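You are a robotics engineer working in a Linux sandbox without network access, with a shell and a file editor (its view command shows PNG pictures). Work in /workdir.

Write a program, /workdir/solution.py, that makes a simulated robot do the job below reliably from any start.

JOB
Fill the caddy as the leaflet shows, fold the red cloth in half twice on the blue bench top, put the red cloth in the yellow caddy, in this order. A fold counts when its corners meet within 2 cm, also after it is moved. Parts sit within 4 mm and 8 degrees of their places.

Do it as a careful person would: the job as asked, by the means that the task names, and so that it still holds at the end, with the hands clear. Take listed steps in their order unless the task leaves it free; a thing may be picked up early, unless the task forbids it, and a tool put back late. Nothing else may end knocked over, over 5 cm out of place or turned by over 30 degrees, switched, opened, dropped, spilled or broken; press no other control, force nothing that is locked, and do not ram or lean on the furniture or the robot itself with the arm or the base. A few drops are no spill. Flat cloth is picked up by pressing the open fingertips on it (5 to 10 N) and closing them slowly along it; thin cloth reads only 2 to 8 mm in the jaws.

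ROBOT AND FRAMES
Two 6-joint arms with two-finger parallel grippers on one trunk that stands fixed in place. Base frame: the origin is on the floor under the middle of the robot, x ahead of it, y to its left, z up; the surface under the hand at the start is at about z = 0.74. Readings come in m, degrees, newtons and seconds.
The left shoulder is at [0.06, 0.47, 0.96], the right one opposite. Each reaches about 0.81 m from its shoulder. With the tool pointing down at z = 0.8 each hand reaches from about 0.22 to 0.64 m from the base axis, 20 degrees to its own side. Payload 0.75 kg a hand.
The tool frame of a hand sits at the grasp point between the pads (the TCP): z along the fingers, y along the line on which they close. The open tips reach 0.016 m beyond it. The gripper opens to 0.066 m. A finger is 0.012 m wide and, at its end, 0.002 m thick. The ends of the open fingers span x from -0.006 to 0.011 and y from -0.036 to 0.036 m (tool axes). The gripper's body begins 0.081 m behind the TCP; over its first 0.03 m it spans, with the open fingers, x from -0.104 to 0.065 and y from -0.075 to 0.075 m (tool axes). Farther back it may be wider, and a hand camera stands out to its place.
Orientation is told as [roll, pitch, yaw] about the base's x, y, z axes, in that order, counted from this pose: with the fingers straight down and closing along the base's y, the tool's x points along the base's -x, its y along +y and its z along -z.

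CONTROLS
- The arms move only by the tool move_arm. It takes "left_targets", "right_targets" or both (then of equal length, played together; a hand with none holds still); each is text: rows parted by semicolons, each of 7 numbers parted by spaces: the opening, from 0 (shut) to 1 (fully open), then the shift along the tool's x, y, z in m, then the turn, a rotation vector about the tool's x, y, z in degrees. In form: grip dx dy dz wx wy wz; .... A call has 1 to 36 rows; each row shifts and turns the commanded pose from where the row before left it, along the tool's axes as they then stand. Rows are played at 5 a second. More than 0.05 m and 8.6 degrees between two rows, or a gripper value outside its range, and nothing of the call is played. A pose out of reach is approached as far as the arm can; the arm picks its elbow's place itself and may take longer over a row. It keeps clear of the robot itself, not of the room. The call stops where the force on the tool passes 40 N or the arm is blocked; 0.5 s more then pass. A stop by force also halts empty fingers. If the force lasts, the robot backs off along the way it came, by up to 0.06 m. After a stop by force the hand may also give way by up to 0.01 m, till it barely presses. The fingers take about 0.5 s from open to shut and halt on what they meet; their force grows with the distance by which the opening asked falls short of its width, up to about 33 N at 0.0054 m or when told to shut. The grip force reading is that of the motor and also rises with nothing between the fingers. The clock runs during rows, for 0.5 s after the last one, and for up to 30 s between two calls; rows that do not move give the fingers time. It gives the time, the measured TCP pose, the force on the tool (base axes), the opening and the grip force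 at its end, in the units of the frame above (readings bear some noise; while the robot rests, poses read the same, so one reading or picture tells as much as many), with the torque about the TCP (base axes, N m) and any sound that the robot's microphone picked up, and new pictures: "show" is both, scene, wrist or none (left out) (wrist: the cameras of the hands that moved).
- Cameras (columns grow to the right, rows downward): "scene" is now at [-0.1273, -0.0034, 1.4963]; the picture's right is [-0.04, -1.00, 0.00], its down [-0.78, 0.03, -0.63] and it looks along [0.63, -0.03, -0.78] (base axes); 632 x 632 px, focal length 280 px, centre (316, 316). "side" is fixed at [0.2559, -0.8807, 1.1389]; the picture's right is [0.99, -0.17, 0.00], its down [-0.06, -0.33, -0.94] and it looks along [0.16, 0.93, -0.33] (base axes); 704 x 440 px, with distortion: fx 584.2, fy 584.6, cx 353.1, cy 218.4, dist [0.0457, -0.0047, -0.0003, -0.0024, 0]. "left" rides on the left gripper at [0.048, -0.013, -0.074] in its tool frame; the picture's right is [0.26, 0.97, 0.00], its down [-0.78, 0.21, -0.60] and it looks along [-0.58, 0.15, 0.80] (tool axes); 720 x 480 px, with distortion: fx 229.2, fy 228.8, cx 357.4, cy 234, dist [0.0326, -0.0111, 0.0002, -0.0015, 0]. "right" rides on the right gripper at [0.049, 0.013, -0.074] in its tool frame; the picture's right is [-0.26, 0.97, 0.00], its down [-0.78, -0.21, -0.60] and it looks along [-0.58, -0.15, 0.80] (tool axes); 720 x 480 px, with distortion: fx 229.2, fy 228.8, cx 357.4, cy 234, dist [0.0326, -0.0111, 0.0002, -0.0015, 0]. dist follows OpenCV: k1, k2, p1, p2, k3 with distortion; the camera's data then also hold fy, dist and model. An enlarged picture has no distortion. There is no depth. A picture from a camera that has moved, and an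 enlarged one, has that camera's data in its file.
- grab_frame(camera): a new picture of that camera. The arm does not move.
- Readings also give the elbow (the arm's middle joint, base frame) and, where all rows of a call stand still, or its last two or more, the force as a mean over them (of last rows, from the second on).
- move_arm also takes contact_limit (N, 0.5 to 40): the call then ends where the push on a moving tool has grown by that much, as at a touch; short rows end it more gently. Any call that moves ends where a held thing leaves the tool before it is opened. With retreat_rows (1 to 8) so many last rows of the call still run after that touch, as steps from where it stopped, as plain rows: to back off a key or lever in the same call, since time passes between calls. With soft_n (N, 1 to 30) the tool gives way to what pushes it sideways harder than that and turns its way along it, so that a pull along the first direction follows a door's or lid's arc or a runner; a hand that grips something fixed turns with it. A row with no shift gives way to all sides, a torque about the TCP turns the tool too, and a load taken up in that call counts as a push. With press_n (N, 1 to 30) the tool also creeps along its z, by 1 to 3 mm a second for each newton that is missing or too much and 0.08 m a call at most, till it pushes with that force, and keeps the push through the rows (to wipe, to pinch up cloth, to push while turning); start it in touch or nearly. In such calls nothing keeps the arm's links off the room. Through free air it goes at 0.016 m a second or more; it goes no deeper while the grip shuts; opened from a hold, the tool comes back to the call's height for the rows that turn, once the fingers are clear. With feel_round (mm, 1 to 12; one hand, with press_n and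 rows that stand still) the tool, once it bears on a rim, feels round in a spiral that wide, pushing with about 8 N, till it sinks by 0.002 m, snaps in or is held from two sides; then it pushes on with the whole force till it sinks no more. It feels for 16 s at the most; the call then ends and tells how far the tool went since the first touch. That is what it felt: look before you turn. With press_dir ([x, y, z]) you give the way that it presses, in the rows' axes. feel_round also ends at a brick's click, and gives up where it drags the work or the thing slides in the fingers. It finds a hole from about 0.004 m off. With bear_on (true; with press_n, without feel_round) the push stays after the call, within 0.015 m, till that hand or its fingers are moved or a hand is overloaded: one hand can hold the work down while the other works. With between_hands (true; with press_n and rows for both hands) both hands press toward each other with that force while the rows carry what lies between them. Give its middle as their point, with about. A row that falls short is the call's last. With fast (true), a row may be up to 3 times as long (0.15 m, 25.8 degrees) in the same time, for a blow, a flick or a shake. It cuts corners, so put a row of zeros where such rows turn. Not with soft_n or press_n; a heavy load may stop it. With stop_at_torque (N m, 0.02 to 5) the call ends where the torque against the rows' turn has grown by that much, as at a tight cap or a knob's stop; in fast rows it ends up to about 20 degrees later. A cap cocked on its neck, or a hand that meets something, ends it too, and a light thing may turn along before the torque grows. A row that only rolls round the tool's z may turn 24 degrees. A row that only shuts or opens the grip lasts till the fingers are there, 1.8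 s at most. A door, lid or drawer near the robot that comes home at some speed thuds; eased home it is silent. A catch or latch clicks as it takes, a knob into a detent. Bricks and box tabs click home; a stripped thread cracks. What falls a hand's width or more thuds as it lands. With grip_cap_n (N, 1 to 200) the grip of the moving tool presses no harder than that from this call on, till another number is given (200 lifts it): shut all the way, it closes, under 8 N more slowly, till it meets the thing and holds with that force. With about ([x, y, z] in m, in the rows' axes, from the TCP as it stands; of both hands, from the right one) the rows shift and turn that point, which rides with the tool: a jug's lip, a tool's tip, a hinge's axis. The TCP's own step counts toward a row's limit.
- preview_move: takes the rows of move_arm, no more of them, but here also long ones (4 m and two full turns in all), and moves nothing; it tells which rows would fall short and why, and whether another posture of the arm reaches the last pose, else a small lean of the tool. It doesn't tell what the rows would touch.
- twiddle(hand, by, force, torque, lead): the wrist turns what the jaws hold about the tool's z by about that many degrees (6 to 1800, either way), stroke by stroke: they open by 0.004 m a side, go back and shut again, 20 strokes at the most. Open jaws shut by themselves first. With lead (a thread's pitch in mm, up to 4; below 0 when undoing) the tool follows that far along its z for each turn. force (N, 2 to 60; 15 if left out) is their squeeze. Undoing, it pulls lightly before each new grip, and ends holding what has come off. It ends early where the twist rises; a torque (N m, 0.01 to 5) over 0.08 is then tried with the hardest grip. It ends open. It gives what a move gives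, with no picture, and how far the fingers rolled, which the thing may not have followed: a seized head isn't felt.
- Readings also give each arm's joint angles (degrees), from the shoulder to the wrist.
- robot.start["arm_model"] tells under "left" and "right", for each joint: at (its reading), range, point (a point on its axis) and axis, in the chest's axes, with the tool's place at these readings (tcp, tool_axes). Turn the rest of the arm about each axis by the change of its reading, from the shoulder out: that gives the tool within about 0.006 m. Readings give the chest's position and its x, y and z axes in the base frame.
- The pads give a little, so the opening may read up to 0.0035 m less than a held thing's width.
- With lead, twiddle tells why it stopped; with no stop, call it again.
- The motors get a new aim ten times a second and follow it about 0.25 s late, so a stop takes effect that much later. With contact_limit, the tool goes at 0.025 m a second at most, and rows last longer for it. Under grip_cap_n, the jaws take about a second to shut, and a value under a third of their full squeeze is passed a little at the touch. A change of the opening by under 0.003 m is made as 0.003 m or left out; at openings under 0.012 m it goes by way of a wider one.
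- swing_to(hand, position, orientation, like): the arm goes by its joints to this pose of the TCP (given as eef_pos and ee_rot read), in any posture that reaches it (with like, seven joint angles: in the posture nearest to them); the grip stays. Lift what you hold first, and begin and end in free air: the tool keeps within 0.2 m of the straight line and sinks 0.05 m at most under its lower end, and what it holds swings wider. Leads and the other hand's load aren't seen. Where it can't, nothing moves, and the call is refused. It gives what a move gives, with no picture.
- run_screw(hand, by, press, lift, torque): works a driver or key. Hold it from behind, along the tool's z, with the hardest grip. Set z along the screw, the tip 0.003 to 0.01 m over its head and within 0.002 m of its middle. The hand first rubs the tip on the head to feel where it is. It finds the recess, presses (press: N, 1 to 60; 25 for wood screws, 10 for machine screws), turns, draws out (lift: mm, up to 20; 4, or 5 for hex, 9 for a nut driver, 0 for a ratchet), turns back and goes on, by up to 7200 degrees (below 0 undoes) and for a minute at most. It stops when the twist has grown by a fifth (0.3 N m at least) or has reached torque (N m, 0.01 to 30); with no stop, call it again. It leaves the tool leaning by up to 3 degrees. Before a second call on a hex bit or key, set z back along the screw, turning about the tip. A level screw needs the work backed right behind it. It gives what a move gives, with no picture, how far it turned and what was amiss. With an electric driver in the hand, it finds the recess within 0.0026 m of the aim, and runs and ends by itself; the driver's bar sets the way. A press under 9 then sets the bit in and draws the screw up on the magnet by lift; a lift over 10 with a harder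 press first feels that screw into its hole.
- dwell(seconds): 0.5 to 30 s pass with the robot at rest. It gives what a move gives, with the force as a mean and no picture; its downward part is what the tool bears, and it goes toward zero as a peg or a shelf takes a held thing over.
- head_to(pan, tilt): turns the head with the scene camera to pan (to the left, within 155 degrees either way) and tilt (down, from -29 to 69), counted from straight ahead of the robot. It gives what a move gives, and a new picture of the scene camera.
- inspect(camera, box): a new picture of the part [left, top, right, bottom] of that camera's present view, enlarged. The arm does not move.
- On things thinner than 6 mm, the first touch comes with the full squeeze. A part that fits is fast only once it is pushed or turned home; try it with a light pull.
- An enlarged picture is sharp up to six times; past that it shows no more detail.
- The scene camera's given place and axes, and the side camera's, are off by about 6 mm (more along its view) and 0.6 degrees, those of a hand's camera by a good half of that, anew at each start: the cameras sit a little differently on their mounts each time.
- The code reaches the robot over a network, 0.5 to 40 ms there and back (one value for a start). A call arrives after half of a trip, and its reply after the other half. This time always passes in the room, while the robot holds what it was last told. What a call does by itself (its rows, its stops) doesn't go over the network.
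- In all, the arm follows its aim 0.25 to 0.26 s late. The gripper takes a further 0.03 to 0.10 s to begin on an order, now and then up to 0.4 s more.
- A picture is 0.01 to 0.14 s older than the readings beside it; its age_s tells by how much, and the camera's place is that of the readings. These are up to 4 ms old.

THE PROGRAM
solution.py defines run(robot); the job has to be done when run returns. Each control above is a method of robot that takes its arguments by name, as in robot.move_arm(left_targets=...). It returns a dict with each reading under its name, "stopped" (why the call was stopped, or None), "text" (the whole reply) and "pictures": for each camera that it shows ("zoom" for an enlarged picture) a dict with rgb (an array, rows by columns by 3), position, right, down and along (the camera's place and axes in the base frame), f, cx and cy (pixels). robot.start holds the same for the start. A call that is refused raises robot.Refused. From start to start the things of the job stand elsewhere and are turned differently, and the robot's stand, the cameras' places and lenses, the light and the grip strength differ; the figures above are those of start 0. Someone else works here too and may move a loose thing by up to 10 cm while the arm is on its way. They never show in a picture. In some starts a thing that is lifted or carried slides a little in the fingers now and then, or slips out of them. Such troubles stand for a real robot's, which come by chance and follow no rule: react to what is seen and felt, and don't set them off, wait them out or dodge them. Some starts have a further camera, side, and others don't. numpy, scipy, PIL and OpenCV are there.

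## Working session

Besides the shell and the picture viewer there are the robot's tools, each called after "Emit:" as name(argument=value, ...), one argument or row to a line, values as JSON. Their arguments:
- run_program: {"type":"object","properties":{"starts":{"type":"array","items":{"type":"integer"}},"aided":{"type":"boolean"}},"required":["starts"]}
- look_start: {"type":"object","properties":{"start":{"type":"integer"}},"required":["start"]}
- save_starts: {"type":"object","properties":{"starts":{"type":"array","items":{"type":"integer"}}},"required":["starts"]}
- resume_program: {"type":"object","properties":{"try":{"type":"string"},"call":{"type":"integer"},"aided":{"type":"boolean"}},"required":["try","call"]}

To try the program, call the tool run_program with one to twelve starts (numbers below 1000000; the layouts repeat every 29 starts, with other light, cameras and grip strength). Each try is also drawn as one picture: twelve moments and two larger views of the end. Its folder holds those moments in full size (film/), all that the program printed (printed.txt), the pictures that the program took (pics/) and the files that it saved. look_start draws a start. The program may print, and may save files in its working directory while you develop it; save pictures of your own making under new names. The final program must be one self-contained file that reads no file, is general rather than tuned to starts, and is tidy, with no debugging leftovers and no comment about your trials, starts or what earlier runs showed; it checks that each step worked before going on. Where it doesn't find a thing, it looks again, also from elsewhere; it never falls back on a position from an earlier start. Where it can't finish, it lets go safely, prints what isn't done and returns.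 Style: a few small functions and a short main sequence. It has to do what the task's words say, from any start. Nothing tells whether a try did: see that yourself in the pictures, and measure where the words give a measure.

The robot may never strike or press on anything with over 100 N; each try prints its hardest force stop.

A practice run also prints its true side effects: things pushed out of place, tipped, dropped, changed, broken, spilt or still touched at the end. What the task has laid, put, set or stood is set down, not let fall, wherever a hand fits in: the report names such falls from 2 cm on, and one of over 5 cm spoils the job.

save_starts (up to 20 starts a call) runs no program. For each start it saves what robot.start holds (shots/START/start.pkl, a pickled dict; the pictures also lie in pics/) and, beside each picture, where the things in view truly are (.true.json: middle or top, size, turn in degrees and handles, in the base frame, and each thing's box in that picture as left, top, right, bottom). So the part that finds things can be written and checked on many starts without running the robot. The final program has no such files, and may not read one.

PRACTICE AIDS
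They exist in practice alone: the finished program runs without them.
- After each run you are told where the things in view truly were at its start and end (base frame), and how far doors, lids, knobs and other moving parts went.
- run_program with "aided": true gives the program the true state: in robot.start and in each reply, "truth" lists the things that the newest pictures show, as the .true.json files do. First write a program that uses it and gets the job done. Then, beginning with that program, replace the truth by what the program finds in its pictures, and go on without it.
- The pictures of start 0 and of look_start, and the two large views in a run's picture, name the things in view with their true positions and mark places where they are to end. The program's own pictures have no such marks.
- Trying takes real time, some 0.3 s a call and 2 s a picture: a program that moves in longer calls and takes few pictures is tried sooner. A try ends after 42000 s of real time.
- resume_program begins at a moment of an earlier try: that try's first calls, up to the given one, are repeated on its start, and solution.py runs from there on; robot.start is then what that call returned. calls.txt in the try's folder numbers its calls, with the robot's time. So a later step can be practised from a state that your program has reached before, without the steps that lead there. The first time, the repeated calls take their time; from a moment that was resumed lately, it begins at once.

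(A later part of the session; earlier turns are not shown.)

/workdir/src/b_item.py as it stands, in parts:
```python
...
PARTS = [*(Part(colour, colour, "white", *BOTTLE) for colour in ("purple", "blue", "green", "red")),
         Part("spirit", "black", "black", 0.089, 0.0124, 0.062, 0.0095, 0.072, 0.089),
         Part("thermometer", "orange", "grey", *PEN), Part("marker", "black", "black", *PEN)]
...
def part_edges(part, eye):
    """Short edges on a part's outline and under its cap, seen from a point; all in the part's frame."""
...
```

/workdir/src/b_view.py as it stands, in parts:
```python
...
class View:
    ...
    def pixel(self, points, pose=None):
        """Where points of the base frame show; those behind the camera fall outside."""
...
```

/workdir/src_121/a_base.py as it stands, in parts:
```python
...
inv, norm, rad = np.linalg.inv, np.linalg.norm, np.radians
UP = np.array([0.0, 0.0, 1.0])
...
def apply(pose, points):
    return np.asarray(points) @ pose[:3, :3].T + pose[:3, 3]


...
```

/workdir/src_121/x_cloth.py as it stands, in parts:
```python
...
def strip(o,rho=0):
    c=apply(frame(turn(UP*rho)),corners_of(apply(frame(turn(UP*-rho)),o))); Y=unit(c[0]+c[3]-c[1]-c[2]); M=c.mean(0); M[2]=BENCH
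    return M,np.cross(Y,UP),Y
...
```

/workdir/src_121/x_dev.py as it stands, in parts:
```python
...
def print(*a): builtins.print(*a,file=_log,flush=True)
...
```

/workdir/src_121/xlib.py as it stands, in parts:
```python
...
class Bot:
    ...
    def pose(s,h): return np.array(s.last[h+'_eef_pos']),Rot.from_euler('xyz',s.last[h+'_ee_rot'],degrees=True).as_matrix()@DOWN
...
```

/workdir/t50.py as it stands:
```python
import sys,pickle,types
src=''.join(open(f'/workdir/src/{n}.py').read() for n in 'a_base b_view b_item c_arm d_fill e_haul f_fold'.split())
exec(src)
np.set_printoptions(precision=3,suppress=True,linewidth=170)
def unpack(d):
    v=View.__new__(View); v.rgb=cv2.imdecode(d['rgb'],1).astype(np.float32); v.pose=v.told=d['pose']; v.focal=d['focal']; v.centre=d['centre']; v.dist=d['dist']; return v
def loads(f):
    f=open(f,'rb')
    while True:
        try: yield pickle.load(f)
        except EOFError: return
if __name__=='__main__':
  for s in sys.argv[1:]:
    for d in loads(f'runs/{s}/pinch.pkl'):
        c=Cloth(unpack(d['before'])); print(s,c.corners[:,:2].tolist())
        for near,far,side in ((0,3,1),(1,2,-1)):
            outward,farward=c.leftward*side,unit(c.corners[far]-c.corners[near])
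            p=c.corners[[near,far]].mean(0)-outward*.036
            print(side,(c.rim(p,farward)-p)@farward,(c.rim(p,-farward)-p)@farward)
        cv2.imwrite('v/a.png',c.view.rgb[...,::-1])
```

Emit:
run_program(
  starts=[0,1,2,3,5,6,7,8,9,10,11,12],
  aided=true,
)

```text
start 0: the program ran to its end; ended at 317 s after 268 calls; force stops 2, the hardest at 63 N; side effects: none; picture: runs/130_start0/film.png
truly, at the start (base frame, m): red capped bottle middle [0.466, -0.406, 0.782], turned 95.0 degrees; green capped bottle middle [0.276, -0.023, 0.782], turned 20.0 degrees; blue capped bottle middle [0.278, -0.134, 0.782], turned -75.0 degrees; purple capped bottle middle [0.255, -0.233, 0.782], turned -173.0 degrees; small spirit bottle middle [0.432, -0.023, 0.785], turned -126.0 degrees; thermometer case middle [0.602, 0.0, 0.807], turned -98.0 degrees; black labelling marker middle [0.609, 0.048, 0.807], turned -98.0 degrees; red cloth middle [0.384, 0.258, 0.741], its own corners [[0.206, 0.435, 0.741], [0.256, 0.056, 0.742], [0.553, 0.086, 0.741], [0.503, 0.464, 0.741]], 100% lying open; blue bench top top [0.56, 0.105, 0.74], turned -90.0 degrees; yellow caddy top [0.455, -0.172, 0.745], turned -90.0 degrees; yellow caddy middle [0.455, -0.2, 0.757], turned -90.0 degrees; pen stand middle [0.606, 0.024, 0.755], turned -98.0 degrees
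truly, at the end (base frame, m): red capped bottle middle [0.466, -0.406, 0.782], turned 95.0 degrees; green capped bottle middle [0.276, -0.023, 0.782], turned 20.0 degrees; blue capped bottle middle [0.278, -0.134, 0.782], turned -75.0 degrees; purple capped bottle middle [0.507, -0.294, 0.787], turned -112.0 degrees; small spirit bottle middle [0.382, 0.006, 0.753], turned 107.0 degrees; thermometer case middle [0.602, 0.0, 0.807], turned -98.0 degrees; black labelling marker middle [0.606, 0.044, 0.808], turned -91.0 degrees; red cloth middle [0.384, 0.258, 0.741], its own corners [[0.206, 0.435, 0.741], [0.256, 0.056, 0.742], [0.553, 0.086, 0.741], [0.503, 0.464, 0.741]], 100% lying open; blue bench top top [0.56, 0.105, 0.74], turned -90.0 degrees; yellow caddy top [0.464, -0.166, 0.745], turned -89.0 degrees; blue cool pack middle [0.31, -0.905, 0.748], turned -6.0 degrees

start 1: the program ran to its end; ended at 695 s after 593 calls; force stops 9, the hardest at 60 N; side effects: none; picture: runs/130_start1/film.png
truly, at the start (base frame, m): red capped bottle middle [0.308, -0.314, 0.782], turned -110.0 degrees; green capped bottle middle [0.263, -0.097, 0.782], turned -115.0 degrees; blue capped bottle middle [0.271, -0.213, 0.782], turned -103.0 degrees; purple capped bottle middle [0.295, -0.425, 0.782], turned 11.0 degrees; small spirit bottle middle [0.258, -0.034, 0.785], turned 154.0 degrees; thermometer case middle [0.597, 0.004, 0.807], turned -104.0 degrees; black labelling marker middle [0.609, 0.05, 0.807], turned -104.0 degrees; red cloth middle [0.398, 0.266, 0.741], its own corners [[0.214, 0.437, 0.741], [0.277, 0.059, 0.742], [0.573, 0.1, 0.741], [0.51, 0.477, 0.741]], 100% lying open; blue bench top top [0.56, 0.105, 0.74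], turned -90.0 degrees; yellow caddy top [0.537, -0.219, 0.745], turned -163.0 degrees; yellow caddy middle [0.51, -0.227, 0.757], turned -163.0 degrees; pen stand middle [0.603, 0.027, 0.755], turned -104.0 degrees
truly, at the end (base frame, m): red capped bottle middle [0.312, -0.33, 0.782], turned -111.0 degrees; green capped bottle middle [0.412, -0.253, 0.787], turned -147.0 degrees; blue capped bottle middle [0.33, -0.267, 0.782], turned 27.0 degrees; purple capped bottle middle [0.295, -0.425, 0.782], turned 11.0 degrees; small spirit bottle middle [0.258, -0.034, 0.785], turned 154.0 degrees; thermometer case middle [0.407, -0.03, 0.748], turned 30.0 degrees; black labelling marker middle [0.609, 0.05, 0.807], turned -104.0 degrees; red cloth middle [0.398, 0.266, 0.741], its own corners [[0.214, 0.437, 0.741], [0.277, 0.059, 0.742], [0.573, 0.1, 0.741], [0.51, 0.477, 0.741]], 100% lying open; blue bench top top [0.56, 0.105, 0.74], turned -90.0 degrees; yellow caddy top [0.535, -0.219, 0.745], turned -162.0 degrees; blue cool pack middle [0.31, -0.905, 0.748], turned -6.0 degrees

start 2: the program ran to its end; ended at 132 s after 107 calls; force stops 0; side effects: none; picture: runs/130_start2/film.png
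truly, at the start (base frame, m): red capped bottle middle [0.282, -0.304, 0.782], turned -56.0 degrees; green capped bottle middle [0.397, -0.052, 0.782], turned 5.0 degrees; blue capped bottle middle [0.316, -0.368, 0.782], turned 23.0 degrees; purple capped bottle middle [0.464, -0.014, 0.782], turned 4.0 degrees; small spirit bottle middle [0.246, -0.028, 0.785], turned -48.0 degrees; thermometer case middle [0.563, -0.085, 0.807], turned -83.0 degrees; black labelling marker middle [0.558, -0.037, 0.807], turned -83.0 degrees; red cloth middle [0.399, 0.239, 0.741], its own corners [[0.241, 0.434, 0.741], [0.25, 0.052, 0.742], [0.549, 0.05, 0.741], [0.539, 0.432, 0.741]], 100% lying open; blue bench top top [0.56, 0.105, 0.74], turned -90.0 degrees; yellow caddy top [0.516, -0.311, 0.745], turned 104.0 degrees; yellow caddy middle [0.509, -0.284, 0.757], turned 104.0 degrees; pen stand middle [0.561, -0.061, 0.755], turned -83.0 degrees; leaflet middle [0.725, 0.28, 0.873], turned -100.0 degrees
truly, at the end (base frame, m): red capped bottle middle [0.282, -0.304, 0.782], turned -56.0 degrees; green capped bottle middle [0.336, -0.056, 0.758], turned -76.0 degrees; blue capped bottle middle [0.316, -0.368, 0.782], turned 23.0 degrees; purple capped bottle middle [0.464, -0.014, 0.782], turned 4.0 degrees; small spirit bottle middle [0.246, -0.028, 0.785], turned -48.0 degrees; thermometer case middle [0.563, -0.085, 0.807], turned -83.0 degrees; black labelling marker middle [0.453, -0.13, 0.768], turned 167.0 degrees; red cloth middle [0.399, 0.239, 0.741], its own corners [[0.241, 0.434, 0.741], [0.25, 0.052, 0.742], [0.549, 0.05, 0.741], [0.539, 0.432, 0.741]], 100% lying open; blue bench top top [0.56, 0.105, 0.74], turned -90.0 degrees; yellow caddy top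 [0.516, -0.311, 0.745], turned 104.0 degrees; blue cool pack middle [0.31, -0.905, 0.748], turned -6.0 degrees

start 3: the program ran to its end; ended at 215 s after 169 calls; force stops 1, the hardest at 42 N; side effects: none; picture: runs/130_start3/film.png
truly, at the start (base frame, m): red capped bottle middle [0.372, -0.017, 0.782], turned 168.0 degrees; green capped bottle middle [0.303, -0.345, 0.782], turned -119.0 degrees; blue capped bottle middle [0.289, -0.28, 0.782], turned -164.0 degrees; purple capped bottle middle [0.263, -0.203, 0.782], turned 40.0 degrees; small spirit bottle middle [0.327, -0.192, 0.785], turned 102.0 degrees; thermometer case middle [0.637, 0.043, 0.807], turned -56.0 degrees; black labelling marker middle [0.61, 0.083, 0.807], turned -56.0 degrees; red cloth middle [0.385, 0.236, 0.741], its own corners [[0.221, 0.427, 0.741], [0.241, 0.045, 0.742], [0.539, 0.051, 0.741], [0.52, 0.432, 0.741]], 100% lying open; blue bench top top [0.56, 0.105, 0.74], turned -90.0 degrees; yellow caddy top [0.55, -0.272, 0.745], turned 125.0 degrees; yellow caddy middle [0.534, -0.249, 0.757], turned 125.0 degrees
truly, at the end (base frame, m): red capped bottle middle [0.557, -0.111, 0.787], turned 99.0 degrees; green capped bottle middle [0.303, -0.345, 0.782], turned -119.0 degrees; blue capped bottle middle [0.289, -0.28, 0.782], turned -164.0 degrees; purple capped bottle middle [0.263, -0.202, 0.782], turned 39.0 degrees; small spirit bottle middle [0.327, -0.233, 0.753], turned -147.0 degrees; thermometer case middle [0.637, 0.043, 0.807], turned -56.0 degrees; black labelling marker middle [0.61, 0.083, 0.807], turned -56.0 degrees; red cloth middle [0.385, 0.236, 0.741], its own corners [[0.221, 0.427, 0.741], [0.241, 0.045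, 0.742], [0.539, 0.051, 0.741], [0.52, 0.432, 0.741]], 100% lying open; blue bench top top [0.56, 0.105, 0.74], turned -90.0 degrees; yellow caddy top [0.55, -0.272, 0.745], turned 125.0 degrees; blue cool pack middle [0.31, -0.905, 0.748], turned -6.0 degrees

start 5: the program ran to its end; ended at 233 s after 188 calls; force stops 0; side effects: none; picture: runs/130_start5/film.png
truly, at the start (base frame, m): red capped bottle middle [0.425, -0.064, 0.782], turned -15.0 degrees; green capped bottle middle [0.255, -0.274, 0.782], turned 129.0 degrees; blue capped bottle middle [0.324, -0.402, 0.782], turned 24.0 degrees; purple capped bottle middle [0.341, -0.031, 0.782], turned 10.0 degrees; small spirit bottle middle [0.258, -0.141, 0.785], turned -146.0 degrees; thermometer case middle [0.545, -0.059, 0.807], turned -55.0 degrees; black labelling marker middle [0.518, -0.02, 0.807], turned -55.0 degrees; red cloth middle [0.401, 0.272, 0.741], its own corners [[0.262, 0.482, 0.741], [0.234, 0.1, 0.742], [0.531, 0.069, 0.741], [0.559, 0.45, 0.741]], 100% lying open; blue bench top top [0.56, 0.105, 0.74], turned -90.0 degrees; yellow caddy top [0.507, -0.285, 0.745], turned 81.0 degrees; yellow caddy middle [0.511, -0.257, 0.757], turned 81.0 degrees; pen stand middle [0.531, -0.039, 0.755], turned -55.0 degrees
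truly, at the end (base frame, m): red capped bottle middle [0.425, -0.064, 0.782], turned -15.0 degrees; green capped bottle middle [0.255, -0.274, 0.782], turned 129.0 degrees; blue capped bottle middle [0.532, -0.158, 0.787], turned 108.0 degrees; purple capped bottle middle [0.341, -0.031, 0.782], turned 10.0 degrees; small spirit bottle middle [0.258, -0.141, 0.785], turned -146.0 degrees; thermometer case middle [0.546, -0.059, 0.807], turned -55.0 degrees; black labelling marker middle [0.581, -0.265, 0.753], turned 127.0 degrees; red cloth middle [0.401, 0.272, 0.741], its own corners [[0.262, 0.482, 0.741], [0.234, 0.1, 0.742], [0.531, 0.069, 0.741], [0.559, 0.45, 0.741]], 100% lying open; blue bench top top [0.56, 0.105, 0.74], turned -90.0 degrees; yellow caddy top [0.507, -0.285, 0.745], turned 81.0 degrees; blue cool pack middle [0.31, -0.905, 0.748], turned -6.0 degrees

start 6: the program ran to its end; ended at 125 s after 112 calls; force stops 0; side effects: none; picture: runs/130_start6/film.png
truly, at the start (base frame, m): red capped bottle middle [0.347, -0.332, 0.782], turned 48.0 degrees; green capped bottle middle [0.399, -0.254, 0.782], turned -22.0 degrees; blue capped bottle middle [0.354, -0.482, 0.782], turned -89.0 degrees; purple capped bottle middle [0.318, -0.593, 0.782], turned -29.0 degrees; small spirit bottle middle [0.311, -0.209, 0.785], turned -120.0 degrees; thermometer case middle [0.661, -0.174, 0.807], turned -106.0 degrees; black labelling marker middle [0.674, -0.128, 0.807], turned -106.0 degrees; red cloth middle [0.455, 0.02, 0.741], its own corners [[0.285, 0.205, 0.741], [0.318, -0.176, 0.742], [0.616, -0.159, 0.741], [0.583, 0.221, 0.741]], 100% lying open; blue bench top top [0.61, -0.095, 0.74], turned -90.0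 degrees; yellow caddy top [0.574, -0.518, 0.745], turned 119.0 degrees; yellow caddy middle [0.56, -0.494, 0.757], turned 119.0 degrees; pen stand middle [0.667, -0.151, 0.755], turned -106.0 degrees
truly, at the end (base frame, m): red capped bottle middle [0.347, -0.332, 0.782], turned 48.0 degrees; green capped bottle middle [0.393, -0.223, 0.758], turned 12.0 degrees; blue capped bottle middle [0.354, -0.482, 0.782], turned -89.0 degrees; purple capped bottle middle [0.318, -0.593, 0.782], turned -29.0 degrees; small spirit bottle middle [0.362, -0.165, 0.754], turned -53.0 degrees; thermometer case middle [0.661, -0.174, 0.807], turned -106.0 degrees; black labelling marker middle [0.674, -0.128, 0.807], turned -106.0 degrees; red cloth middle [0.455, 0.02, 0.741], its own corners [[0.285, 0.205, 0.741], [0.319, -0.176, 0.742], [0.616, -0.159, 0.741], [0.583, 0.221, 0.741]], 100% lying open; blue bench top top [0.61, -0.095, 0.74], turned -90.0 degrees; yellow caddy top [0.574, -0.518, 0.745], turned 119.0 degrees; yellow caddy middle [0.56, -0.494, 0.757], turned 119.0 degrees

start 7: the program ran to its end; ended at 353 s after 350 calls; force stops 0; side effects: none; picture: runs/130_start7/film.png
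truly, at the start (base frame, m): red capped bottle middle [0.364, -0.163, 0.782], turned 6.0 degrees; green capped bottle middle [0.26, -0.416, 0.782], turned 12.0 degrees; blue capped bottle middle [0.33, -0.567, 0.782], turned -50.0 degrees; purple capped bottle middle [0.254, -0.259, 0.782], turned 51.0 degrees; small spirit bottle middle [0.254, -0.187, 0.785], turned 55.0 degrees; thermometer case middle [0.611, -0.166, 0.807], turned -107.0 degrees; black labelling marker middle [0.625, -0.12, 0.807], turned -107.0 degrees; red cloth middle [0.384, 0.06, 0.741], its own corners [[0.226, 0.256, 0.741], [0.234, -0.127, 0.742], [0.533, -0.13, 0.741], [0.525, 0.252, 0.741]], 100% lying open; blue bench top top [0.56, -0.045, 0.74], turned -90.0 degrees; yellow caddy top [0.455, -0.322, 0.745], turned -90.0 degrees; yellow caddy middle [0.455, -0.35, 0.757], turned -90.0 degrees; pen stand middle [0.618, -0.143, 0.755], turned -107.0 degrees
truly, at the end (base frame, m): red capped bottle middle [0.459, -0.318, 0.763], turned -90.0 degrees; green capped bottle middle [0.26, -0.416, 0.782], turned 12.0 degrees; blue capped bottle middle [0.33, -0.567, 0.782], turned -50.0 degrees; purple capped bottle middle [0.355, -0.452, 0.787], turned 11.0 degrees; small spirit bottle middle [0.254, -0.187, 0.785], turned 55.0 degrees; thermometer case middle [0.459, -0.559, 0.748], turned 113.0 degrees; black labelling marker middle [0.624, -0.12, 0.807], turned -108.0 degrees; red cloth middle [0.384, 0.06, 0.741], its own corners [[0.226, 0.256, 0.741], [0.234, -0.127, 0.742], [0.533, -0.13, 0.741], [0.525, 0.252, 0.741]], 100% lying open; blue bench top top [0.56, -0.045, 0.74], turned -90.0 degrees; yellow caddy top [0.455, -0.322, 0.745], turned -90.0 degrees

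start 8: the program ran to its end; ended at 117 s after 85 calls; force stops 0; side effects: none; picture: runs/130_start8/film.png
truly, at the start (base frame, m): red capped bottle middle [0.301, -0.214, 0.782], turned -134.0 degrees; green capped bottle middle [0.348, 0.022, 0.782], turned -23.0 degrees; blue capped bottle middle [0.331, -0.366, 0.782], turned 43.0 degrees; purple capped bottle middle [0.292, -0.295, 0.782], turned -166.0 degrees; small spirit bottle middle [0.321, -0.09, 0.785], turned 96.0 degrees; thermometer case middle [0.649, 0.074, 0.807], turned -92.0 degrees; black labelling marker middle [0.65, 0.122, 0.807], turned -92.0 degrees; red cloth middle [0.459, 0.298, 0.741], its own corners [[0.291, 0.485, 0.741], [0.32, 0.103, 0.742], [0.618, 0.117, 0.741], [0.589, 0.498, 0.741]], 100% lying open; blue bench top top [0.61, 0.155, 0.74], turned -90.0 degrees; yellow caddy top [0.575, -0.189, 0.745], turned -130.0 degrees; pen stand middle [0.65, 0.098, 0.755], turned -92.0 degrees; yellow caddy middle [0.557, -0.21, 0.757], turned -130.0 degrees
truly, at the end (base frame, m): red capped bottle middle [0.301, -0.214, 0.782], turned -134.0 degrees; green capped bottle middle [0.348, 0.022, 0.782], turned -23.0 degrees; blue capped bottle middle [0.331, -0.366, 0.782], turned 43.0 degrees; purple capped bottle middle [0.302, -0.263, 0.757], turned 142.0 degrees; small spirit bottle middle [0.321, -0.09, 0.785], turned 95.0 degrees; thermometer case middle [0.649, 0.074, 0.807], turned -91.0 degrees; black labelling marker middle [0.342, -0.124, 0.748], turned -9.0 degrees; red cloth middle [0.459, 0.298, 0.741], its own corners [[0.291, 0.485, 0.741], [0.32, 0.103, 0.742], [0.618, 0.117, 0.741], [0.589, 0.498, 0.741]], 100% lying open;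 blue bench top top [0.61, 0.155, 0.74], turned -90.0 degrees; yellow caddy top [0.575, -0.189, 0.745], turned -130.0 degrees; blue cool pack middle [0.36, -0.855, 0.748], turned -6.0 degrees

start 9: the program ran to its end; ended at 324 s after 297 calls; force stops 1, the hardest at 44 N; side effects: none; picture: runs/130_start9/film.png
truly, at the start (base frame, m): red capped bottle middle [0.308, -0.341, 0.782], turned 22.0 degrees; green capped bottle middle [0.327, -0.114, 0.782], turned 60.0 degrees; blue capped bottle middle [0.295, -0.469, 0.782], turned -121.0 degrees; purple capped bottle middle [0.396, -0.117, 0.782], turned -16.0 degrees; small spirit bottle middle [0.231, -0.137, 0.785], turned 102.0 degrees; thermometer case middle [0.635, -0.163, 0.807], turned -106.0 degrees; black labelling marker middle [0.648, -0.116, 0.807], turned -106.0 degrees; red cloth middle [0.41, 0.104, 0.741], its own corners [[0.246, 0.295, 0.741], [0.266, -0.088, 0.742], [0.565, -0.081, 0.741], [0.545, 0.301, 0.741]], 100% lying open; blue bench top top [0.56, 0.005, 0.74], turned -90.0 degrees; yellow caddy top [0.524, -0.359, 0.745], turned 179.0 degrees; yellow caddy middle [0.496, -0.358, 0.757], turned 179.0 degrees
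truly, at the end (base frame, m): red capped bottle middle [0.311, -0.337, 0.782], turned 20.0 degrees; green capped bottle middle [0.337, -0.116, 0.782], turned 60.0 degrees; blue capped bottle middle [0.285, -0.405, 0.758], turned -120.0 degrees; purple capped bottle middle [0.396, -0.117, 0.782], turned -16.0 degrees; small spirit bottle middle [0.392, -0.435, 0.79], turned 132.0 degrees; thermometer case middle [0.635, -0.163, 0.807], turned -106.0 degrees; black labelling marker middle [0.648, -0.116, 0.807], turned -106.0 degrees; red cloth middle [0.41, 0.104, 0.741], its own corners [[0.246, 0.295, 0.741], [0.266, -0.088, 0.742], [0.565, -0.081, 0.741], [0.545, 0.301, 0.741]], 100% lying open; blue bench top top [0.56, 0.005, 0.74], turned -90.0 degrees; yellow caddy top [0.521, -0.358, 0.745], turned 179.0 degrees

start 10: the program ran to its end; ended at 601 s after 491 calls; force stops 4, the hardest at 47 N; side effects: none; picture: runs/130_start10/film.png
truly, at the start (base frame, m): red capped bottle middle [0.289, -0.432, 0.782], turned -123.0 degrees; green capped bottle middle [0.248, -0.049, 0.782], turned 91.0 degrees; blue capped bottle middle [0.25, -0.113, 0.782], turned 57.0 degrees; purple capped bottle middle [0.268, -0.302, 0.782], turned 114.0 degrees; small spirit bottle middle [0.303, -0.028, 0.785], turned 63.0 degrees; thermometer case middle [0.599, -0.004, 0.807], turned -94.0 degrees; black labelling marker middle [0.602, 0.044, 0.807], turned -94.0 degrees; red cloth middle [0.41, 0.204, 0.741], its own corners [[0.246, 0.395, 0.741], [0.266, 0.012, 0.742], [0.565, 0.019, 0.741], [0.545, 0.401, 0.741]], 100% lying open; blue bench top top [0.56, 0.105, 0.74], turned -90.0 degrees; yellow caddy top [0.455, -0.172,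 0.745], turned -90.0 degrees; yellow caddy middle [0.455, -0.2, 0.757], turned -90.0 degrees; pen stand middle [0.601, 0.02, 0.755], turned -94.0 degrees
truly, at the end (base frame, m): red capped bottle middle [0.289, -0.432, 0.782], turned -123.0 degrees; green capped bottle middle [0.217, -0.091, 0.757], turned 127.0 degrees; blue capped bottle middle [0.239, -0.125, 0.782], turned 61.0 degrees; purple capped bottle middle [0.268, -0.302, 0.782], turned 114.0 degrees; small spirit bottle middle [0.284, 0.043, 0.754], turned 14.0 degrees; thermometer case middle [0.473, -0.429, 0.748], turned 167.0 degrees; black labelling marker middle [0.525, -0.215, 0.808], turned -157.0 degrees; red cloth middle [0.41, 0.204, 0.741], its own corners [[0.246, 0.395, 0.741], [0.266, 0.012, 0.742], [0.565, 0.019, 0.741], [0.545, 0.401, 0.741]], 100% lying open; blue bench top top [0.56, 0.105, 0.74], turned -90.0 degrees; yellow caddy top [0.396, -0.127, 0.745], turned -79.0 degrees; blue cool pack middle [0.31, -0.905, 0.748], turned -6.0 degrees

start 11: the program ran to its end; ended at 549 s after 468 calls; force stops 4, the hardest at 49 N; side effects: none; picture: runs/130_start11/film.png
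truly, at the start (base frame, m): red capped bottle middle [0.441, -0.057, 0.782], turned 107.0 degrees; green capped bottle middle [0.527, -0.088, 0.782], turned 82.0 degrees; blue capped bottle middle [0.259, -0.264, 0.782], turned -56.0 degrees; purple capped bottle middle [0.278, -0.095, 0.782], turned -170.0 degrees; small spirit bottle middle [0.366, -0.072, 0.785], turned -2.0 degrees; thermometer case middle [0.599, -0.008, 0.807], turned -98.0 degrees; black labelling marker middle [0.605, 0.039, 0.807], turned -98.0 degrees; red cloth middle [0.384, 0.208, 0.741], its own corners [[0.218, 0.397, 0.741], [0.242, 0.015, 0.742], [0.54, 0.025, 0.741], [0.517, 0.406, 0.741]], 100% lying open; blue bench top top [0.56, 0.105, 0.74], turned -90.0 degrees; yellow caddy top [0.481, -0.325, 0.745], turned 110.0 degrees; yellow caddy middle [0.471, -0.299, 0.757], turned 110.0 degrees; pen stand middle [0.602, 0.015, 0.755], turned -98.0 degrees
truly, at the end (base frame, m): red capped bottle middle [0.479, -0.044, 0.782], turned 78.0 degrees; green capped bottle middle [0.527, -0.088, 0.782], turned 82.0 degrees; blue capped bottle middle [0.259, -0.264, 0.782], turned -56.0 degrees; purple capped bottle middle [0.531, -0.171, 0.787], turned -153.0 degrees; small spirit bottle middle [0.366, -0.071, 0.785], turned -2.0 degrees; thermometer case middle [0.599, -0.008, 0.807], turned -98.0 degrees; black labelling marker middle [0.293, -0.128, 0.748], turned -119.0 degrees; red cloth middle [0.384, 0.208, 0.741], its own corners [[0.218, 0.397, 0.741], [0.242, 0.015, 0.742], [0.54, 0.025, 0.741], [0.517, 0.406, 0.741]], 100% lying open; blue bench top top [0.56, 0.105, 0.74], turned -90.0 degrees; yellow caddy top [0.481, -0.325, 0.745], turned 110.0 degrees; blue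 cool pack middle [0.31, -0.905, 0.748], turned -6.0 degrees

start 12: the program ran to its end; ended at 256 s after 203 calls; force stops 1, the hardest at 44 N; side effects: none; picture: runs/130_start12/film.png
truly, at the start (base frame, m): red capped bottle middle [0.269, -0.446, 0.782], turned -63.0 degrees; green capped bottle middle [0.274, -0.356, 0.782], turned -107.0 degrees; blue capped bottle middle [0.263, -0.554, 0.782], turned -49.0 degrees; purple capped bottle middle [0.42, -0.227, 0.782], turned 9.0 degrees; small spirit bottle middle [0.35, -0.222, 0.785], turned 122.0 degrees; thermometer case middle [0.643, -0.229, 0.807], turned -94.0 degrees; black labelling marker middle [0.646, -0.181, 0.807], turned -94.0 degrees; red cloth middle [0.415, 0.072, 0.741], its own corners [[0.259, 0.269, 0.741], [0.263, -0.113, 0.742], [0.562, -0.119, 0.741], [0.558, 0.263, 0.741]], 100% lying open; blue bench top top [0.56, -0.095, 0.74], turned -90.0 degrees; yellow caddy top [0.467, -0.477, 0.745], turned 75.0 degrees; yellow caddy middle [0.474, -0.45, 0.757], turned 75.0 degrees; leaflet middle [0.682, 0.089, 0.873], turned -89.0 degrees; pen stand middle [0.645, -0.205, 0.755], turned -94.0 degrees
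truly, at the end (base frame, m): red capped bottle middle [0.269, -0.446, 0.782], turned -63.0 degrees; green capped bottle middle [0.274, -0.356, 0.782], turned -107.0 degrees; blue capped bottle middle [0.263, -0.554, 0.782], turned -49.0 degrees; purple capped bottle middle [0.46, -0.246, 0.757], turned -110.0 degrees; small spirit bottle middle [0.43, -0.467, 0.758], turned 60.0 degrees; thermometer case middle [0.643, -0.229, 0.807], turned -94.0 degrees; black labelling marker middle [0.646, -0.181, 0.807], turned -94.0 degrees; red cloth middle [0.415, 0.072, 0.741], its own corners [[0.259, 0.269, 0.741], [0.263, -0.113, 0.742], [0.562, -0.119, 0.741], [0.558, 0.263, 0.741]], 100% lying open; blue bench top top [0.56, -0.095, 0.74], turned -90.0 degrees; yellow caddy top [0.47, -0.475, 0.745], turned 75.0 degrees; yellow caddy middle [0.477, -0.448, 0.757], turned 75.0 degrees; pen stand middle [0.645, -0.205, 0.755], turned -94.0 degrees
```

```bash
cd /workdir && cat > ly.py <<'E'
import sys,glob,re
for d in sorted(glob.glob(f'runs/{sys.argv[1]}_*'),key=lambda d:int(d.split('start')[1])):
    o=[]; on=False; last=''
    for l in open(d+'/log.txt'):
        w=l.split()
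        if l.startswith('TOPPLED'): on=True; o.append('\n   '+l[8:].strip())
        elif l.startswith(('DONE','FAILED')): on=False; o.append(l.strip())
        elif 'Error' in l: o.append(l)
        elif not on: continue
        elif l.startswith('cand'): last=w[3]
        elif l.startswith('loc'): o.append('| L'+last+re.sub(r'\.\d*| ','',re.search(r'array\((.*)\)$',l.strip())[1]) if 'array' in l else '| L?')
        elif l.startswith('plan'): o.append(w[1][0]+re.findall(r'\[ *(\d+)',l)[1]+'*'*('LYING' in l))
        elif l.startswith('take'): o.append('t'+w[3])
        elif l.startswith('held') and 'stood' not in o[-1]: o.append('h'+w[1]) if o[-1][0]=='t' else None
        elif l.startswith('stood'): o.append('stood'+w[-1][:-1])
        elif l.startswith('STOP') and 'sank' not in l: o.append('{'+l[5:80]+'}')
        elif 'trying again' in l: o.append('<'+l.split(';')[0][4:50]+'>')
    print(d.split('start')[1],*o)
E
python3 ly.py 130
```

```text
0 
   purple [0.274, -0.26, 0.758] 90 | L0.9[-3,1,4]),-1,90 r60* t0.78 {83.3 stopped in row 1 (right hand): the force on the tool passed its limit } <ped in row 1 (right hand): the force on the to> | L0.9[-3,1,4]),-1,90 r60* t0.93 {113.7 stopped in row 1 (right hand): the force on the tool passed its limit} <ped in row 1 (right hand): the force on the to> | L0.84[-1,-0,0]),-1,90 r60* t0.84 h0 stood1 | L0.99[-2,0,2]),-169,0 r0 t0.96 h1 DONE purple 
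   spirit [0.382, 0.006, 0.753] 90 | L0.53[273,56,34]),-18,90 l46 t0.38 <spirit is no longer there> | L0.52[309,62,36]),-18,90 l56 t0.41 <spirit is no longer there> | L0.54[310,62,35]),-18,90 l56 t0.39 <spirit is no longer there> | L0.49[294,51,1]),-19,90 FAILED no arm can pick up the fallen spirit
1 
   blue [0.285, -0.237, 0.758] 90 | L0.89[-0,1,-0]),1,90 r90* t0.8 h90 stood90 | L0.99[-99,-41,25]),59,90 r0 t0.95 h90 | L0.82[0,1,4]),-4,90 r90* t0.87 h90 stood90 | L0.88[-0,-0,-2]),3,90 r60* t0.9 h4 stood1 | L1.0[5,-1,-4]),79,0 r0 t0.96 h0 {299.7 stopped in row 2 (right hand): the force on the tool passed its limit} <ped in row 2 (right hand): the force on the to> stood0 | L0.86[1,0,-1]),75,0 r0 t0.98 h1 {337.3 stopped in row 3 (right hand): the force on the tool passed its limit} <ped in row 3 (right hand): the force on the to> stood0 | L0.88[-1,2,2]),59,0 r0 t0.95 h0 {374.8 stopped in row 2 (right hand): the force on the tool passed its limit} <ped in row 2 (right hand): the force on the to> stood0 FAILED the blue isn't in its hole 
   thermometer [0.292, -0.086, 0.748] 89 | L0.84[-2,2,3]),-3,89 r90* t0.7 h89 stood90 | L0.86[-0,-1,4]),-1,89 r60* t0.82 {508.2 stopped in row 1 (right hand): the force on the tool passed its limit} <ped in row 1 (right hand): the force on the to> | L0.95[0,-0,4]),-1,89 r60* t0.85 {544.9 stopped in row 1 (right hand): the force on the tool passed its limit} <ped in row 1 (right hand): the force on the to> | L0.8[0,-1,3]),-2,89 r70* t0.78 {580.1 stopped in row 1 (right hand): the force on the tool passed its limit} <ped in row 1 (right hand): the force on the to> | L0.86[-0,-1,4]),-2,89 r70* t0.81 {616.1 stopped in row 1 (right hand): the force on the tool passed its limit} <ped in row 1 (right hand): the force on the to> | L0.84[0,-1,4]),-1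,89 r60* t0.84 {651.0 stopped in row 1 (right hand): the force on the tool passed its limit} <ped in row 1 (right hand): the force on the to> | L0.86[0,-1,2]),-1,89 r60* t0.85 {687.2 stopped in row 1 (right hand): the force on the tool passed its limit} <ped in row 1 (right hand): the force on the to> FAILED the thermometer isn't in its hole
2 
   green [0.336, -0.056, 0.758] 90 | L0.92[-2,-1,0]),0,90 FAILED no arm can pick up the fallen green 
   marker [0.453, -0.13, 0.768] 69 | L0.48[-14,-439,-16]),-78,69 FAILED no arm can pick up the fallen marker
3 
   red [0.41, -0.025, 0.758] 90 | L0.96[0,1,-0]),0,90 r70* t0.88 h3 stood1 | L0.88[-0,3,0]),-64,0 r15 t1.0 h1 DONE red 
   spirit [0.327, -0.233, 0.753] 90 | L0.48[-33,9,30]),-123,90 r0 t0.47 {204.9 stopped in row 1 (right hand): the force on the tool passed its limit} <ped in row 1 (right hand): the force on the to> | L0.49[398,274,35]),-123,90 FAILED no arm can move the spirit
5 
   blue [0.295, -0.378, 0.758] 90 | L0.99[0,1,-0]),-180,90 r90* t0.71 h90 stood90 | L0.99[-0,1,0]),0,90 r70* t0.84 h3 stood1 | L0.94[0,-0,-1]),42,0 r0 t1.0 h1 DONE blue 
   marker [0.581, -0.265, 0.753] 89 | L0.47[111,326,52]),-37,89 FAILED no arm can move the marker
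6 
   green [0.393, -0.223, 0.758] 90 | L0.88[0,2,-0]),180,90 FAILED no arm can pick up the fallen green 
   spirit [0.362, -0.165, 0.754] 89 | L0.84[3,1,-0]),-175,89 FAILED no arm can pick up the fallen spirit
7 
   red [0.342, -0.112, 0.758] 90 | L0.87[-89,-147,24]),58,90 r0 t0.98 h90 | L0.82[-0,-1,-1]),178,90 r90* t0.78 h89 stood90 | L0.95[1,0,-2]),179,90 r60* <right arm has no posture for [ 0.51 -0.34  0.9> | L0.94[4,-1,-5]),180,90 r60* <right arm has no posture for [ 0.51 -0.34  0.9> | L0.95[0,1,-1]),179,90 r60* <right arm has no posture for [ 0.51 -0.33  0.9> | L0.96[1,0,-2]),179,90 r60* <right arm has no posture for [ 0.51 -0.34  0.9> | L0.96[1,0,-2]),179,90 r60* <right arm has no posture for [ 0.51 -0.34  0.9> FAILED the red isn't in its hole 
   thermometer [0.459, -0.559, 0.748] 89 | L0.48[222,568,56]),-23,89 FAILED no arm can move the thermometer
8 
   purple [0.302, -0.263, 0.757] 90 | L0.66[1,-1,2]),1,90 FAILED no arm can pick up the fallen purple 
   marker [0.342, -0.124, 0.748] 89 | L0.47[411,261,53]),99,89 FAILED no arm can move the marker
9 
   blue [0.316, -0.497, 0.758] 90 | L0.9[0,-1,-0]),-180,90 r90* t0.75 h89 {101.9 stopped in row 1 (right hand): the force on the tool passed its limit} <ped in row 1 (right hand): the force on the to> FAILED the blue can't be put down 
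   spirit [0.257, -0.107, 0.753] 90 | L0.78[2,0,0]),-1,90 r90* t0.72 h89 stood91 | L0.52[7,14,-3]),-3,90 r60* t0.8 h2 stood2 | L0.8[6,-1,-6]),-49,0 r5 t0.77 h1 DONE spirit
10 
   green [0.283, -0.08, 0.758] 90 | L0.51[13,-24,24]),50,90 r0 t0.38 <green is no longer there> | L0.49[16,-21,23]),50,90 r0 t0.4 <green is no longer there> | L0.47[16,-21,24]),50,90 r0 t0.37 <green is no longer there> | L0.75[-1,4,-1]),2,90 r60* t0.86 h89 stood89 | L0.51[39,20,29]),-38,89 r0 t0.4 <green is no longer there> | L0.66[32,15,26]),-38,89 r0 t0.37 <green is no longer there> | L0.5[27,16,25]),-38,89 r0 t0.37 <green is no longer there> FAILED the green isn't in its hole 
   thermometer [0.473, -0.429, 0.748] 89 | L0.86[0,-1,3]),3,89 r90* t0.61 {337.1 stopped in row 1 (right hand): the force on the tool passed its limit} <ped in row 1 (right hand): the force on the to> | L0.85[2,-2,0]),3,89 r90* t0.67 {371.4 stopped in row 1 (right hand): the force on the tool passed its limit} <ped in row 1 (right hand): the force on the to> | L0.9[-0,-0,3]),2,89 r90* t0.64 {405.7 stopped in row 1 (right hand): the force on the tool passed its limit} <ped in row 1 (right hand): the force on the to> | L0.84[-218,343,57]),-78,89 r0 t0.45 <fingers missed the thermometer> | L0.68[129,473,56]),-78,89 l36 t0.71 h89 stood89 | L0.86[2,-2,-0]),2,89 r90* t0.6 {515.0 stopped in row 1 (right hand): the force on the tool passed its limit} <ped in row 1 (right hand): the force on the to> | L0.78[-88,363,59]),-78,89 r0 t0.92 h89 FAILED the thermometer isn't in its hole
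11 
   red [0.465, -0.089, 0.758] 90 | L1.0[-186,-1,23]),-131,90 r0 t1.0 h90 | L0.83[-2,-0,0]),2,90 r90* t0.8 h89 stood90 | L0.93[2,-0,-3]),0,90 r60* t0.79 h1 stood0 | L0.99[4,-2,-4]),42,0 r0 t1.0 h1 {261.7 stopped in row 3 (right hand): the force on the tool passed its limit} <ped in row 3 (right hand): the force on the to> stood1 | L0.97[0,-0,-0]),16,0 r0 t1.0 h0 {301.5 stopped in row 3 (right hand): the force on the tool passed its limit} <ped in row 3 (right hand): the force on the to> stood0 | L0.99[6,-2,-5]),40,0 r0 t1.0 h0 {342.0 stopped in row 3 (right hand): the force on the tool passed its limit} <ped in row 3 (right hand): the force on the to> stood0 | L0.91[1,-0,-1]),20,0 r0 t1.0 h1 {405.7 stopped in row 3 (right hand): the force on the tool passed its limit} <ped in row 3 (right hand): the force on the to> stood0 FAILED the red isn't in its hole 
   marker [0.293, -0.128, 0.748] 89 | L0.67[-21,-3,53]),-150,89 r0 t0.25 <marker is no longer there> | L0.64[-22,-2,54]),-150,89 r0 t0.24 <marker is no longer there> | L0.64[-28,0,56]),-150,89 r0 t0.2 <marker is no longer there> | L0.64[-22,-2,55]),-150,89 r0 t0.28 <marker is no longer there> | L0.62[-21,-3,53]),-150,89 r0 t0.25 <marker is no longer there> | L0.64[-22,-2,54]),-150,89 r0 t0.23 <marker is no longer there> | L0.62[-21,-3,53]),-150,89 r0 t0.23 <marker is no longer there> FAILED the marker isn't in its hole
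12 
   purple [0.458, -0.246, 0.758] 90 | L0.54[-20,8,25]),-159,90 r0 t0.5 <fingers missed the purple> | L0.53[-20,8,24]),-159,90 r0 t0.49 <fingers missed the purple> | L0.51[-20,8,24]),-159,90 r0 t0.49 <fingers missed the purple> | L0.54[-20,8,25]),-159,90 r0 t0.49 <fingers missed the purple> | L0.54[-20,8,24]),-159,90 r0 t0.49 <fingers missed the purple> | L0.54[-20,8,24]),-159,90 r0 t0.49 <fingers missed the purple> | L0.54[-20,8,24]),-159,90 r0 t0.51 <fingers missed the purple> FAILED the purple isn't in its hole 
   spirit [0.391, -0.197, 0.753] 90 | L0.81[-1,1,2]),1,90 r90* t0.61 h89 stood91 {241.1 stopped in row 3 (right hand): the force on the tool passed its limit} <ped in row 3 (right hand): the force on the to> FAILED the spirit can't be put down
```

```bash
cd /workdir && for s in 0 1 10; do grep -B3 -A2 "^STOP.*row 1" runs/130_start$s/log.txt | grep -v "^  low" | cut -c1-220 | head -16; done; for s in 9 12; do grep -B7 -A4 "^STOP" runs/130_start$s/log.txt | cut -c1-220; done; grep -n -B3 -A1 " 83.3 s" runs/130_start0/calls.txt;  grep -n -B3 -A1 " 508.2 s" runs/130_start1/calls.txt
```

```text
loc purple [ 0.261 -0.219  0.762] (array([-3.7,  1.7,  4.5]), -1, 90)
plan right [ 0.28 -0.36  0.74] [ 60. -69.  90.] LYING
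take purple right 0.78 [ 2.1 -1.6 -6.  -0.9 -0.4  0.3]
STOP 83.3 stopped in row 1 (right hand): the force on the tool passed its limit at 63 N (the reading [([0.289, -0.3089, 0.7679], [-4.3, -4.5, 8.6])]
stopped in row 1 (right hand): the force on the tool passed its limit at 63 N (the readings are from after the stop); the commanded pose is now the measured one; trying again
over 273 2.2
--
loc purple [ 0.261 -0.22   0.762] (array([-3.7,  1.7,  4.4]), -1, 90)
plan right [ 0.38  -0.17   0.745] [ 60. -69.  60.] LYING
take purple right 0.93 [ 2.2 -1.6 -6.7 -1.6 -0.6  0.4]
STOP 113.7 stopped in row 1 (right hand): the force on the tool passed its limit at 42 N (the reading [([0.286, -0.303, 0.7603], [-3.5, -1.3, 5.7])]
stopped in row 1 (right hand): the force on the tool passed its limit at 42 N (the readings are from after the stop); the commanded pose is now the measured one; trying again
over 266 4.6
loc thermometer [0.37  0.014 0.753] (array([-0. , -1.3,  4.8]), -1, 89)
plan right [0.32 0.02 0.74] [ 60. -62.  90.] LYING
take thermometer right 0.82 [ -2.1   4.5 -14.8  -0.4  -0.2   0.8]
STOP 508.2 stopped in row 1 (right hand): the force on the tool passed its limit at 45 N (the reading [([0.4359, -0.0767, 0.7527], [4.9, 3.0, 0.6])]
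stopped in row 1 (right hand): the force on the tool passed its limit at 45 N (the readings are from after the stop); the commanded pose is now the measured one; trying again
over 239 0.8
--
loc thermometer [0.37  0.015 0.752] (array([ 0.1, -0.9,  4.2]), -1, 89)
plan right [0.32 0.02 0.74] [ 60. -62.  90.] LYING
take thermometer right 0.85 [ -1.6   3.8 -15.6  -1.3  -0.7   0.7]
STOP 544.9 stopped in row 1 (right hand): the force on the tool passed its limit at 46 N (the reading [([0.4352, -0.0773, 0.7525], [-2.8, -1.9, 2.3])]
stopped in row 1 (right hand): the force on the tool passed its limit at 46 N (the readings are from after the stop); the commanded pose is now the measured one; trying again
over 242 0.9
--
loc thermometer [0.37  0.014 0.751] (array([ 0.3, -1.3,  3.5]), -2, 89)
plan right [0.42 0.02 0.74] [ 70. -62.  30.] LYING
loc thermometer [ 0.467 -0.491  0.751] (array([ 0.4, -1. ,  3.1]), 3, 89)
plan right [ 0.56  -0.502  0.747] [90. 80. 90.] LYING
take thermometer right 0.61 [  1.4   7.1 -16.9  -0.3   0.1   1. ]
STOP 337.1 stopped in row 1 (right hand): the force on the tool passed its limit at 40 N (the reading [([0.4816, -0.4228, 0.7563], [-2.7, -0.4, 3.4])]
stopped in row 1 (right hand): the force on the tool passed its limit at 40 N (the readings are from after the stop); the commanded pose is now the measured one; trying again
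over 236 0.2
--
loc thermometer [ 0.469 -0.492  0.748] (array([ 2.3, -2.4,  0.4]), 3, 89)
plan right [ 0.56  -0.502  0.747] [90. 80. 90.] LYING
take thermometer right 0.67 [ -1.4   8.  -12.1  -0.4   0.1   1.1]
STOP 371.4 stopped in row 1 (right hand): the force on the tool passed its limit at 44 N (the reading [([0.477, -0.425, 0.7558], [-3.7, 0.5, 3.6])]
stopped in row 1 (right hand): the force on the tool passed its limit at 44 N (the readings are from after the stop); the commanded pose is now the measured one; trying again
over 237 0.2
--
loc thermometer [ 0.465 -0.49   0.752] (array([-0.6, -0.1,  3.8]), 2, 89)
plan right [ 0.56  -0.502  0.747] [90. 80. 90.] LYING
  low [ 0.8  0.1 23.2] 0.002 0.2 [3.6, 0.8, 4.3]
  low [ 0.8  0.2 21.6] 0.002 0.5 [4.2, 1.0, 4.6]
  low [-1.7 -0.3 19.3] 0.002 0.0 [-0.5, -0.9, 7.5]
  low [-1.6 -0.5 18.7] 0.002 1.7 [-3.8, -0.2, 20.0]
  low [-1.6 -0.3 18.8] 0.002 3.8 [-8.3, -1.1, 27.2]
  low [-0.1 -0.6 14.7] 0.002 1.4 [-3.8, -2.7, 16.6]
  low [ 0.7 -0.4 13.6] 0.002 2.3 [-6.1, -5.8, 27.7]
STOP 101.9 stopped in row 1 (right hand): the force on the tool passed its limit at 44 N (the reading [([0.2866, -0.4021, 0.7555], [-3.5, -2.0, 9.3])]
stopped in row 1 (right hand): the force on the tool passed its limit at 44 N (the readings are from after the stop); the commanded pose is now the measured one; trying again
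FAILED the blue can't be put down
over 247 0.3
cand spirit 0.003 0.7 [ 0.245 -0.138  0.74 ] [-0.002 -0.002  1.   ]
  low [ 1.8  0.1 22.1] 0.002 0.4 [-4.8, 0.6, 4.6]
  low [ 0.7 -0.  20.2] 0.002 0.1 [-5.9, 1.4, 2.5]
  low [-0.9 -0.1 18.6] 0.002 0.4 [-7.1, -0.5, 5.3]
  low [-0.1 -0.1 18.2] 0.002 2.1 [-8.1, 0.0, 7.7]
  low [ 0.2  0.3 17.6] 0.002 3.3 [-6.7, -0.5, 9.6]
  low [ 0.3  0.  17.4] 0.002 4.7 [-9.0, 0.7, 16.2]
stood spirit (array([-1.4, -0.6, -0.6]), -1, 91)
STOP 241.1 stopped in row 3 (right hand): the force on the tool passed its limit at 44 N (the reading [([0.4282, -0.4748, 0.7619], [-2.7, -3.9, 6.6])]
stopped in row 3 (right hand): the force on the tool passed its limit at 44 N (the readings are from after the stop); the commanded pose is now the measured one; trying again
held 90 0.03 0.24 [-5.7 -7.5  1.2 -1.8  1.6  0. ] [-15.2  -3.7 -17.9   1.6   7.6  -0.1] foot [41.4 -7.8  3.1] cap [-47.6  -5.1   2. ]
TEXT 252.4 right hand out of reach, approached as far as the arm can: row 2 (row 2: joint 5 at its end (1 is at the shoulder); short by 0.009 m and 0.0 degrees)
FAILED the spirit can't be put down
59-59 81.0 s move_arm
60-60 81.0 s inspect
61-61 82.3 s move_arm
62:62 83.3 s move_arm
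63-63 84.8 s move_arm
421-421 505.6 s move_arm
422-422 506.4 s move_arm
423-423 507.3 s move_arm
424:424 508.2 s move_arm
425-425 509.4 s move_arm
```

```bash
cd /workdir && cat > t61.py <<'E'
from t50 import *
import glob
ims=[]
for d in sorted(glob.glob('runs/130_*')):
    for r in loads(d+'/d.pkl'):
        if r['tag']!='cand': continue
        part=[p for p in PARTS if p.name==r['k']][0]; v=unpack(r)
        pickle.dump(dict(r,run=d),open('/tmp/c130.pkl','ab'))
E
rm -f /tmp/c130.pkl; python3 t61.py; ls -la /tmp/c130.pkl
cat > t62.py <<'E'
from t50 import *
import glob
ims=[];seen=set()
for d in sorted(glob.glob('runs/130_*')):
    sh=[float(l.split()[3]) for l in open(d+'/log.txt') if l.startswith('cand')]
    for r,s in zip((r for r in loads(d+'/d.pkl') if r['tag']=='cand'),sh):
        part=[p for p in PARTS if p.name==r['k']][0]
        e=norm(apply(r['fit'],UP*part.height/2)-apply(r['G'],r['truth']['centre']))
        key=(d,r['k'],round(e/.03))
        if s>.47 and e>.02 and key not in seen:
            seen.add(key); v=unpack(r); im=v.rgb.astype(np.uint8)[...,::-1].copy()
            px=v.pixel(apply(r['fit'],part_edges(part,apply(inv(r['fit']),v.pose[:3,3]))[0]))
            for p in px: cv2.circle(im,tuple(p.astype(int)),1,(0,255,255),-1)
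            c=px.mean(0); h=max(np.ptp(px,axis=0))*.8
            im=cv2.resize(cv2.getRectSubPix(im,(int(2*h),)*2,tuple(c)),(260,260))
            cv2.putText(im,f"{d[14:]} {r['k'][:5]} {s} z{v.pose[2,3]:.1f} y{v.pose[1,3]:.1f}",(3,16),0,.5,(0,0,255),1); ims.append(im)
while len(ims)%6: ims.append(ims[0]*0)
cv2.imwrite('v/a.png',np.vstack([np.hstack(ims[i:i+6]) for i in range(0,len(ims),6)]))
E
python3 t62.py
```

```text
-rw-r--r-- 1 agent agent 380103537 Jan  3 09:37 /tmp/c130.pkl
```

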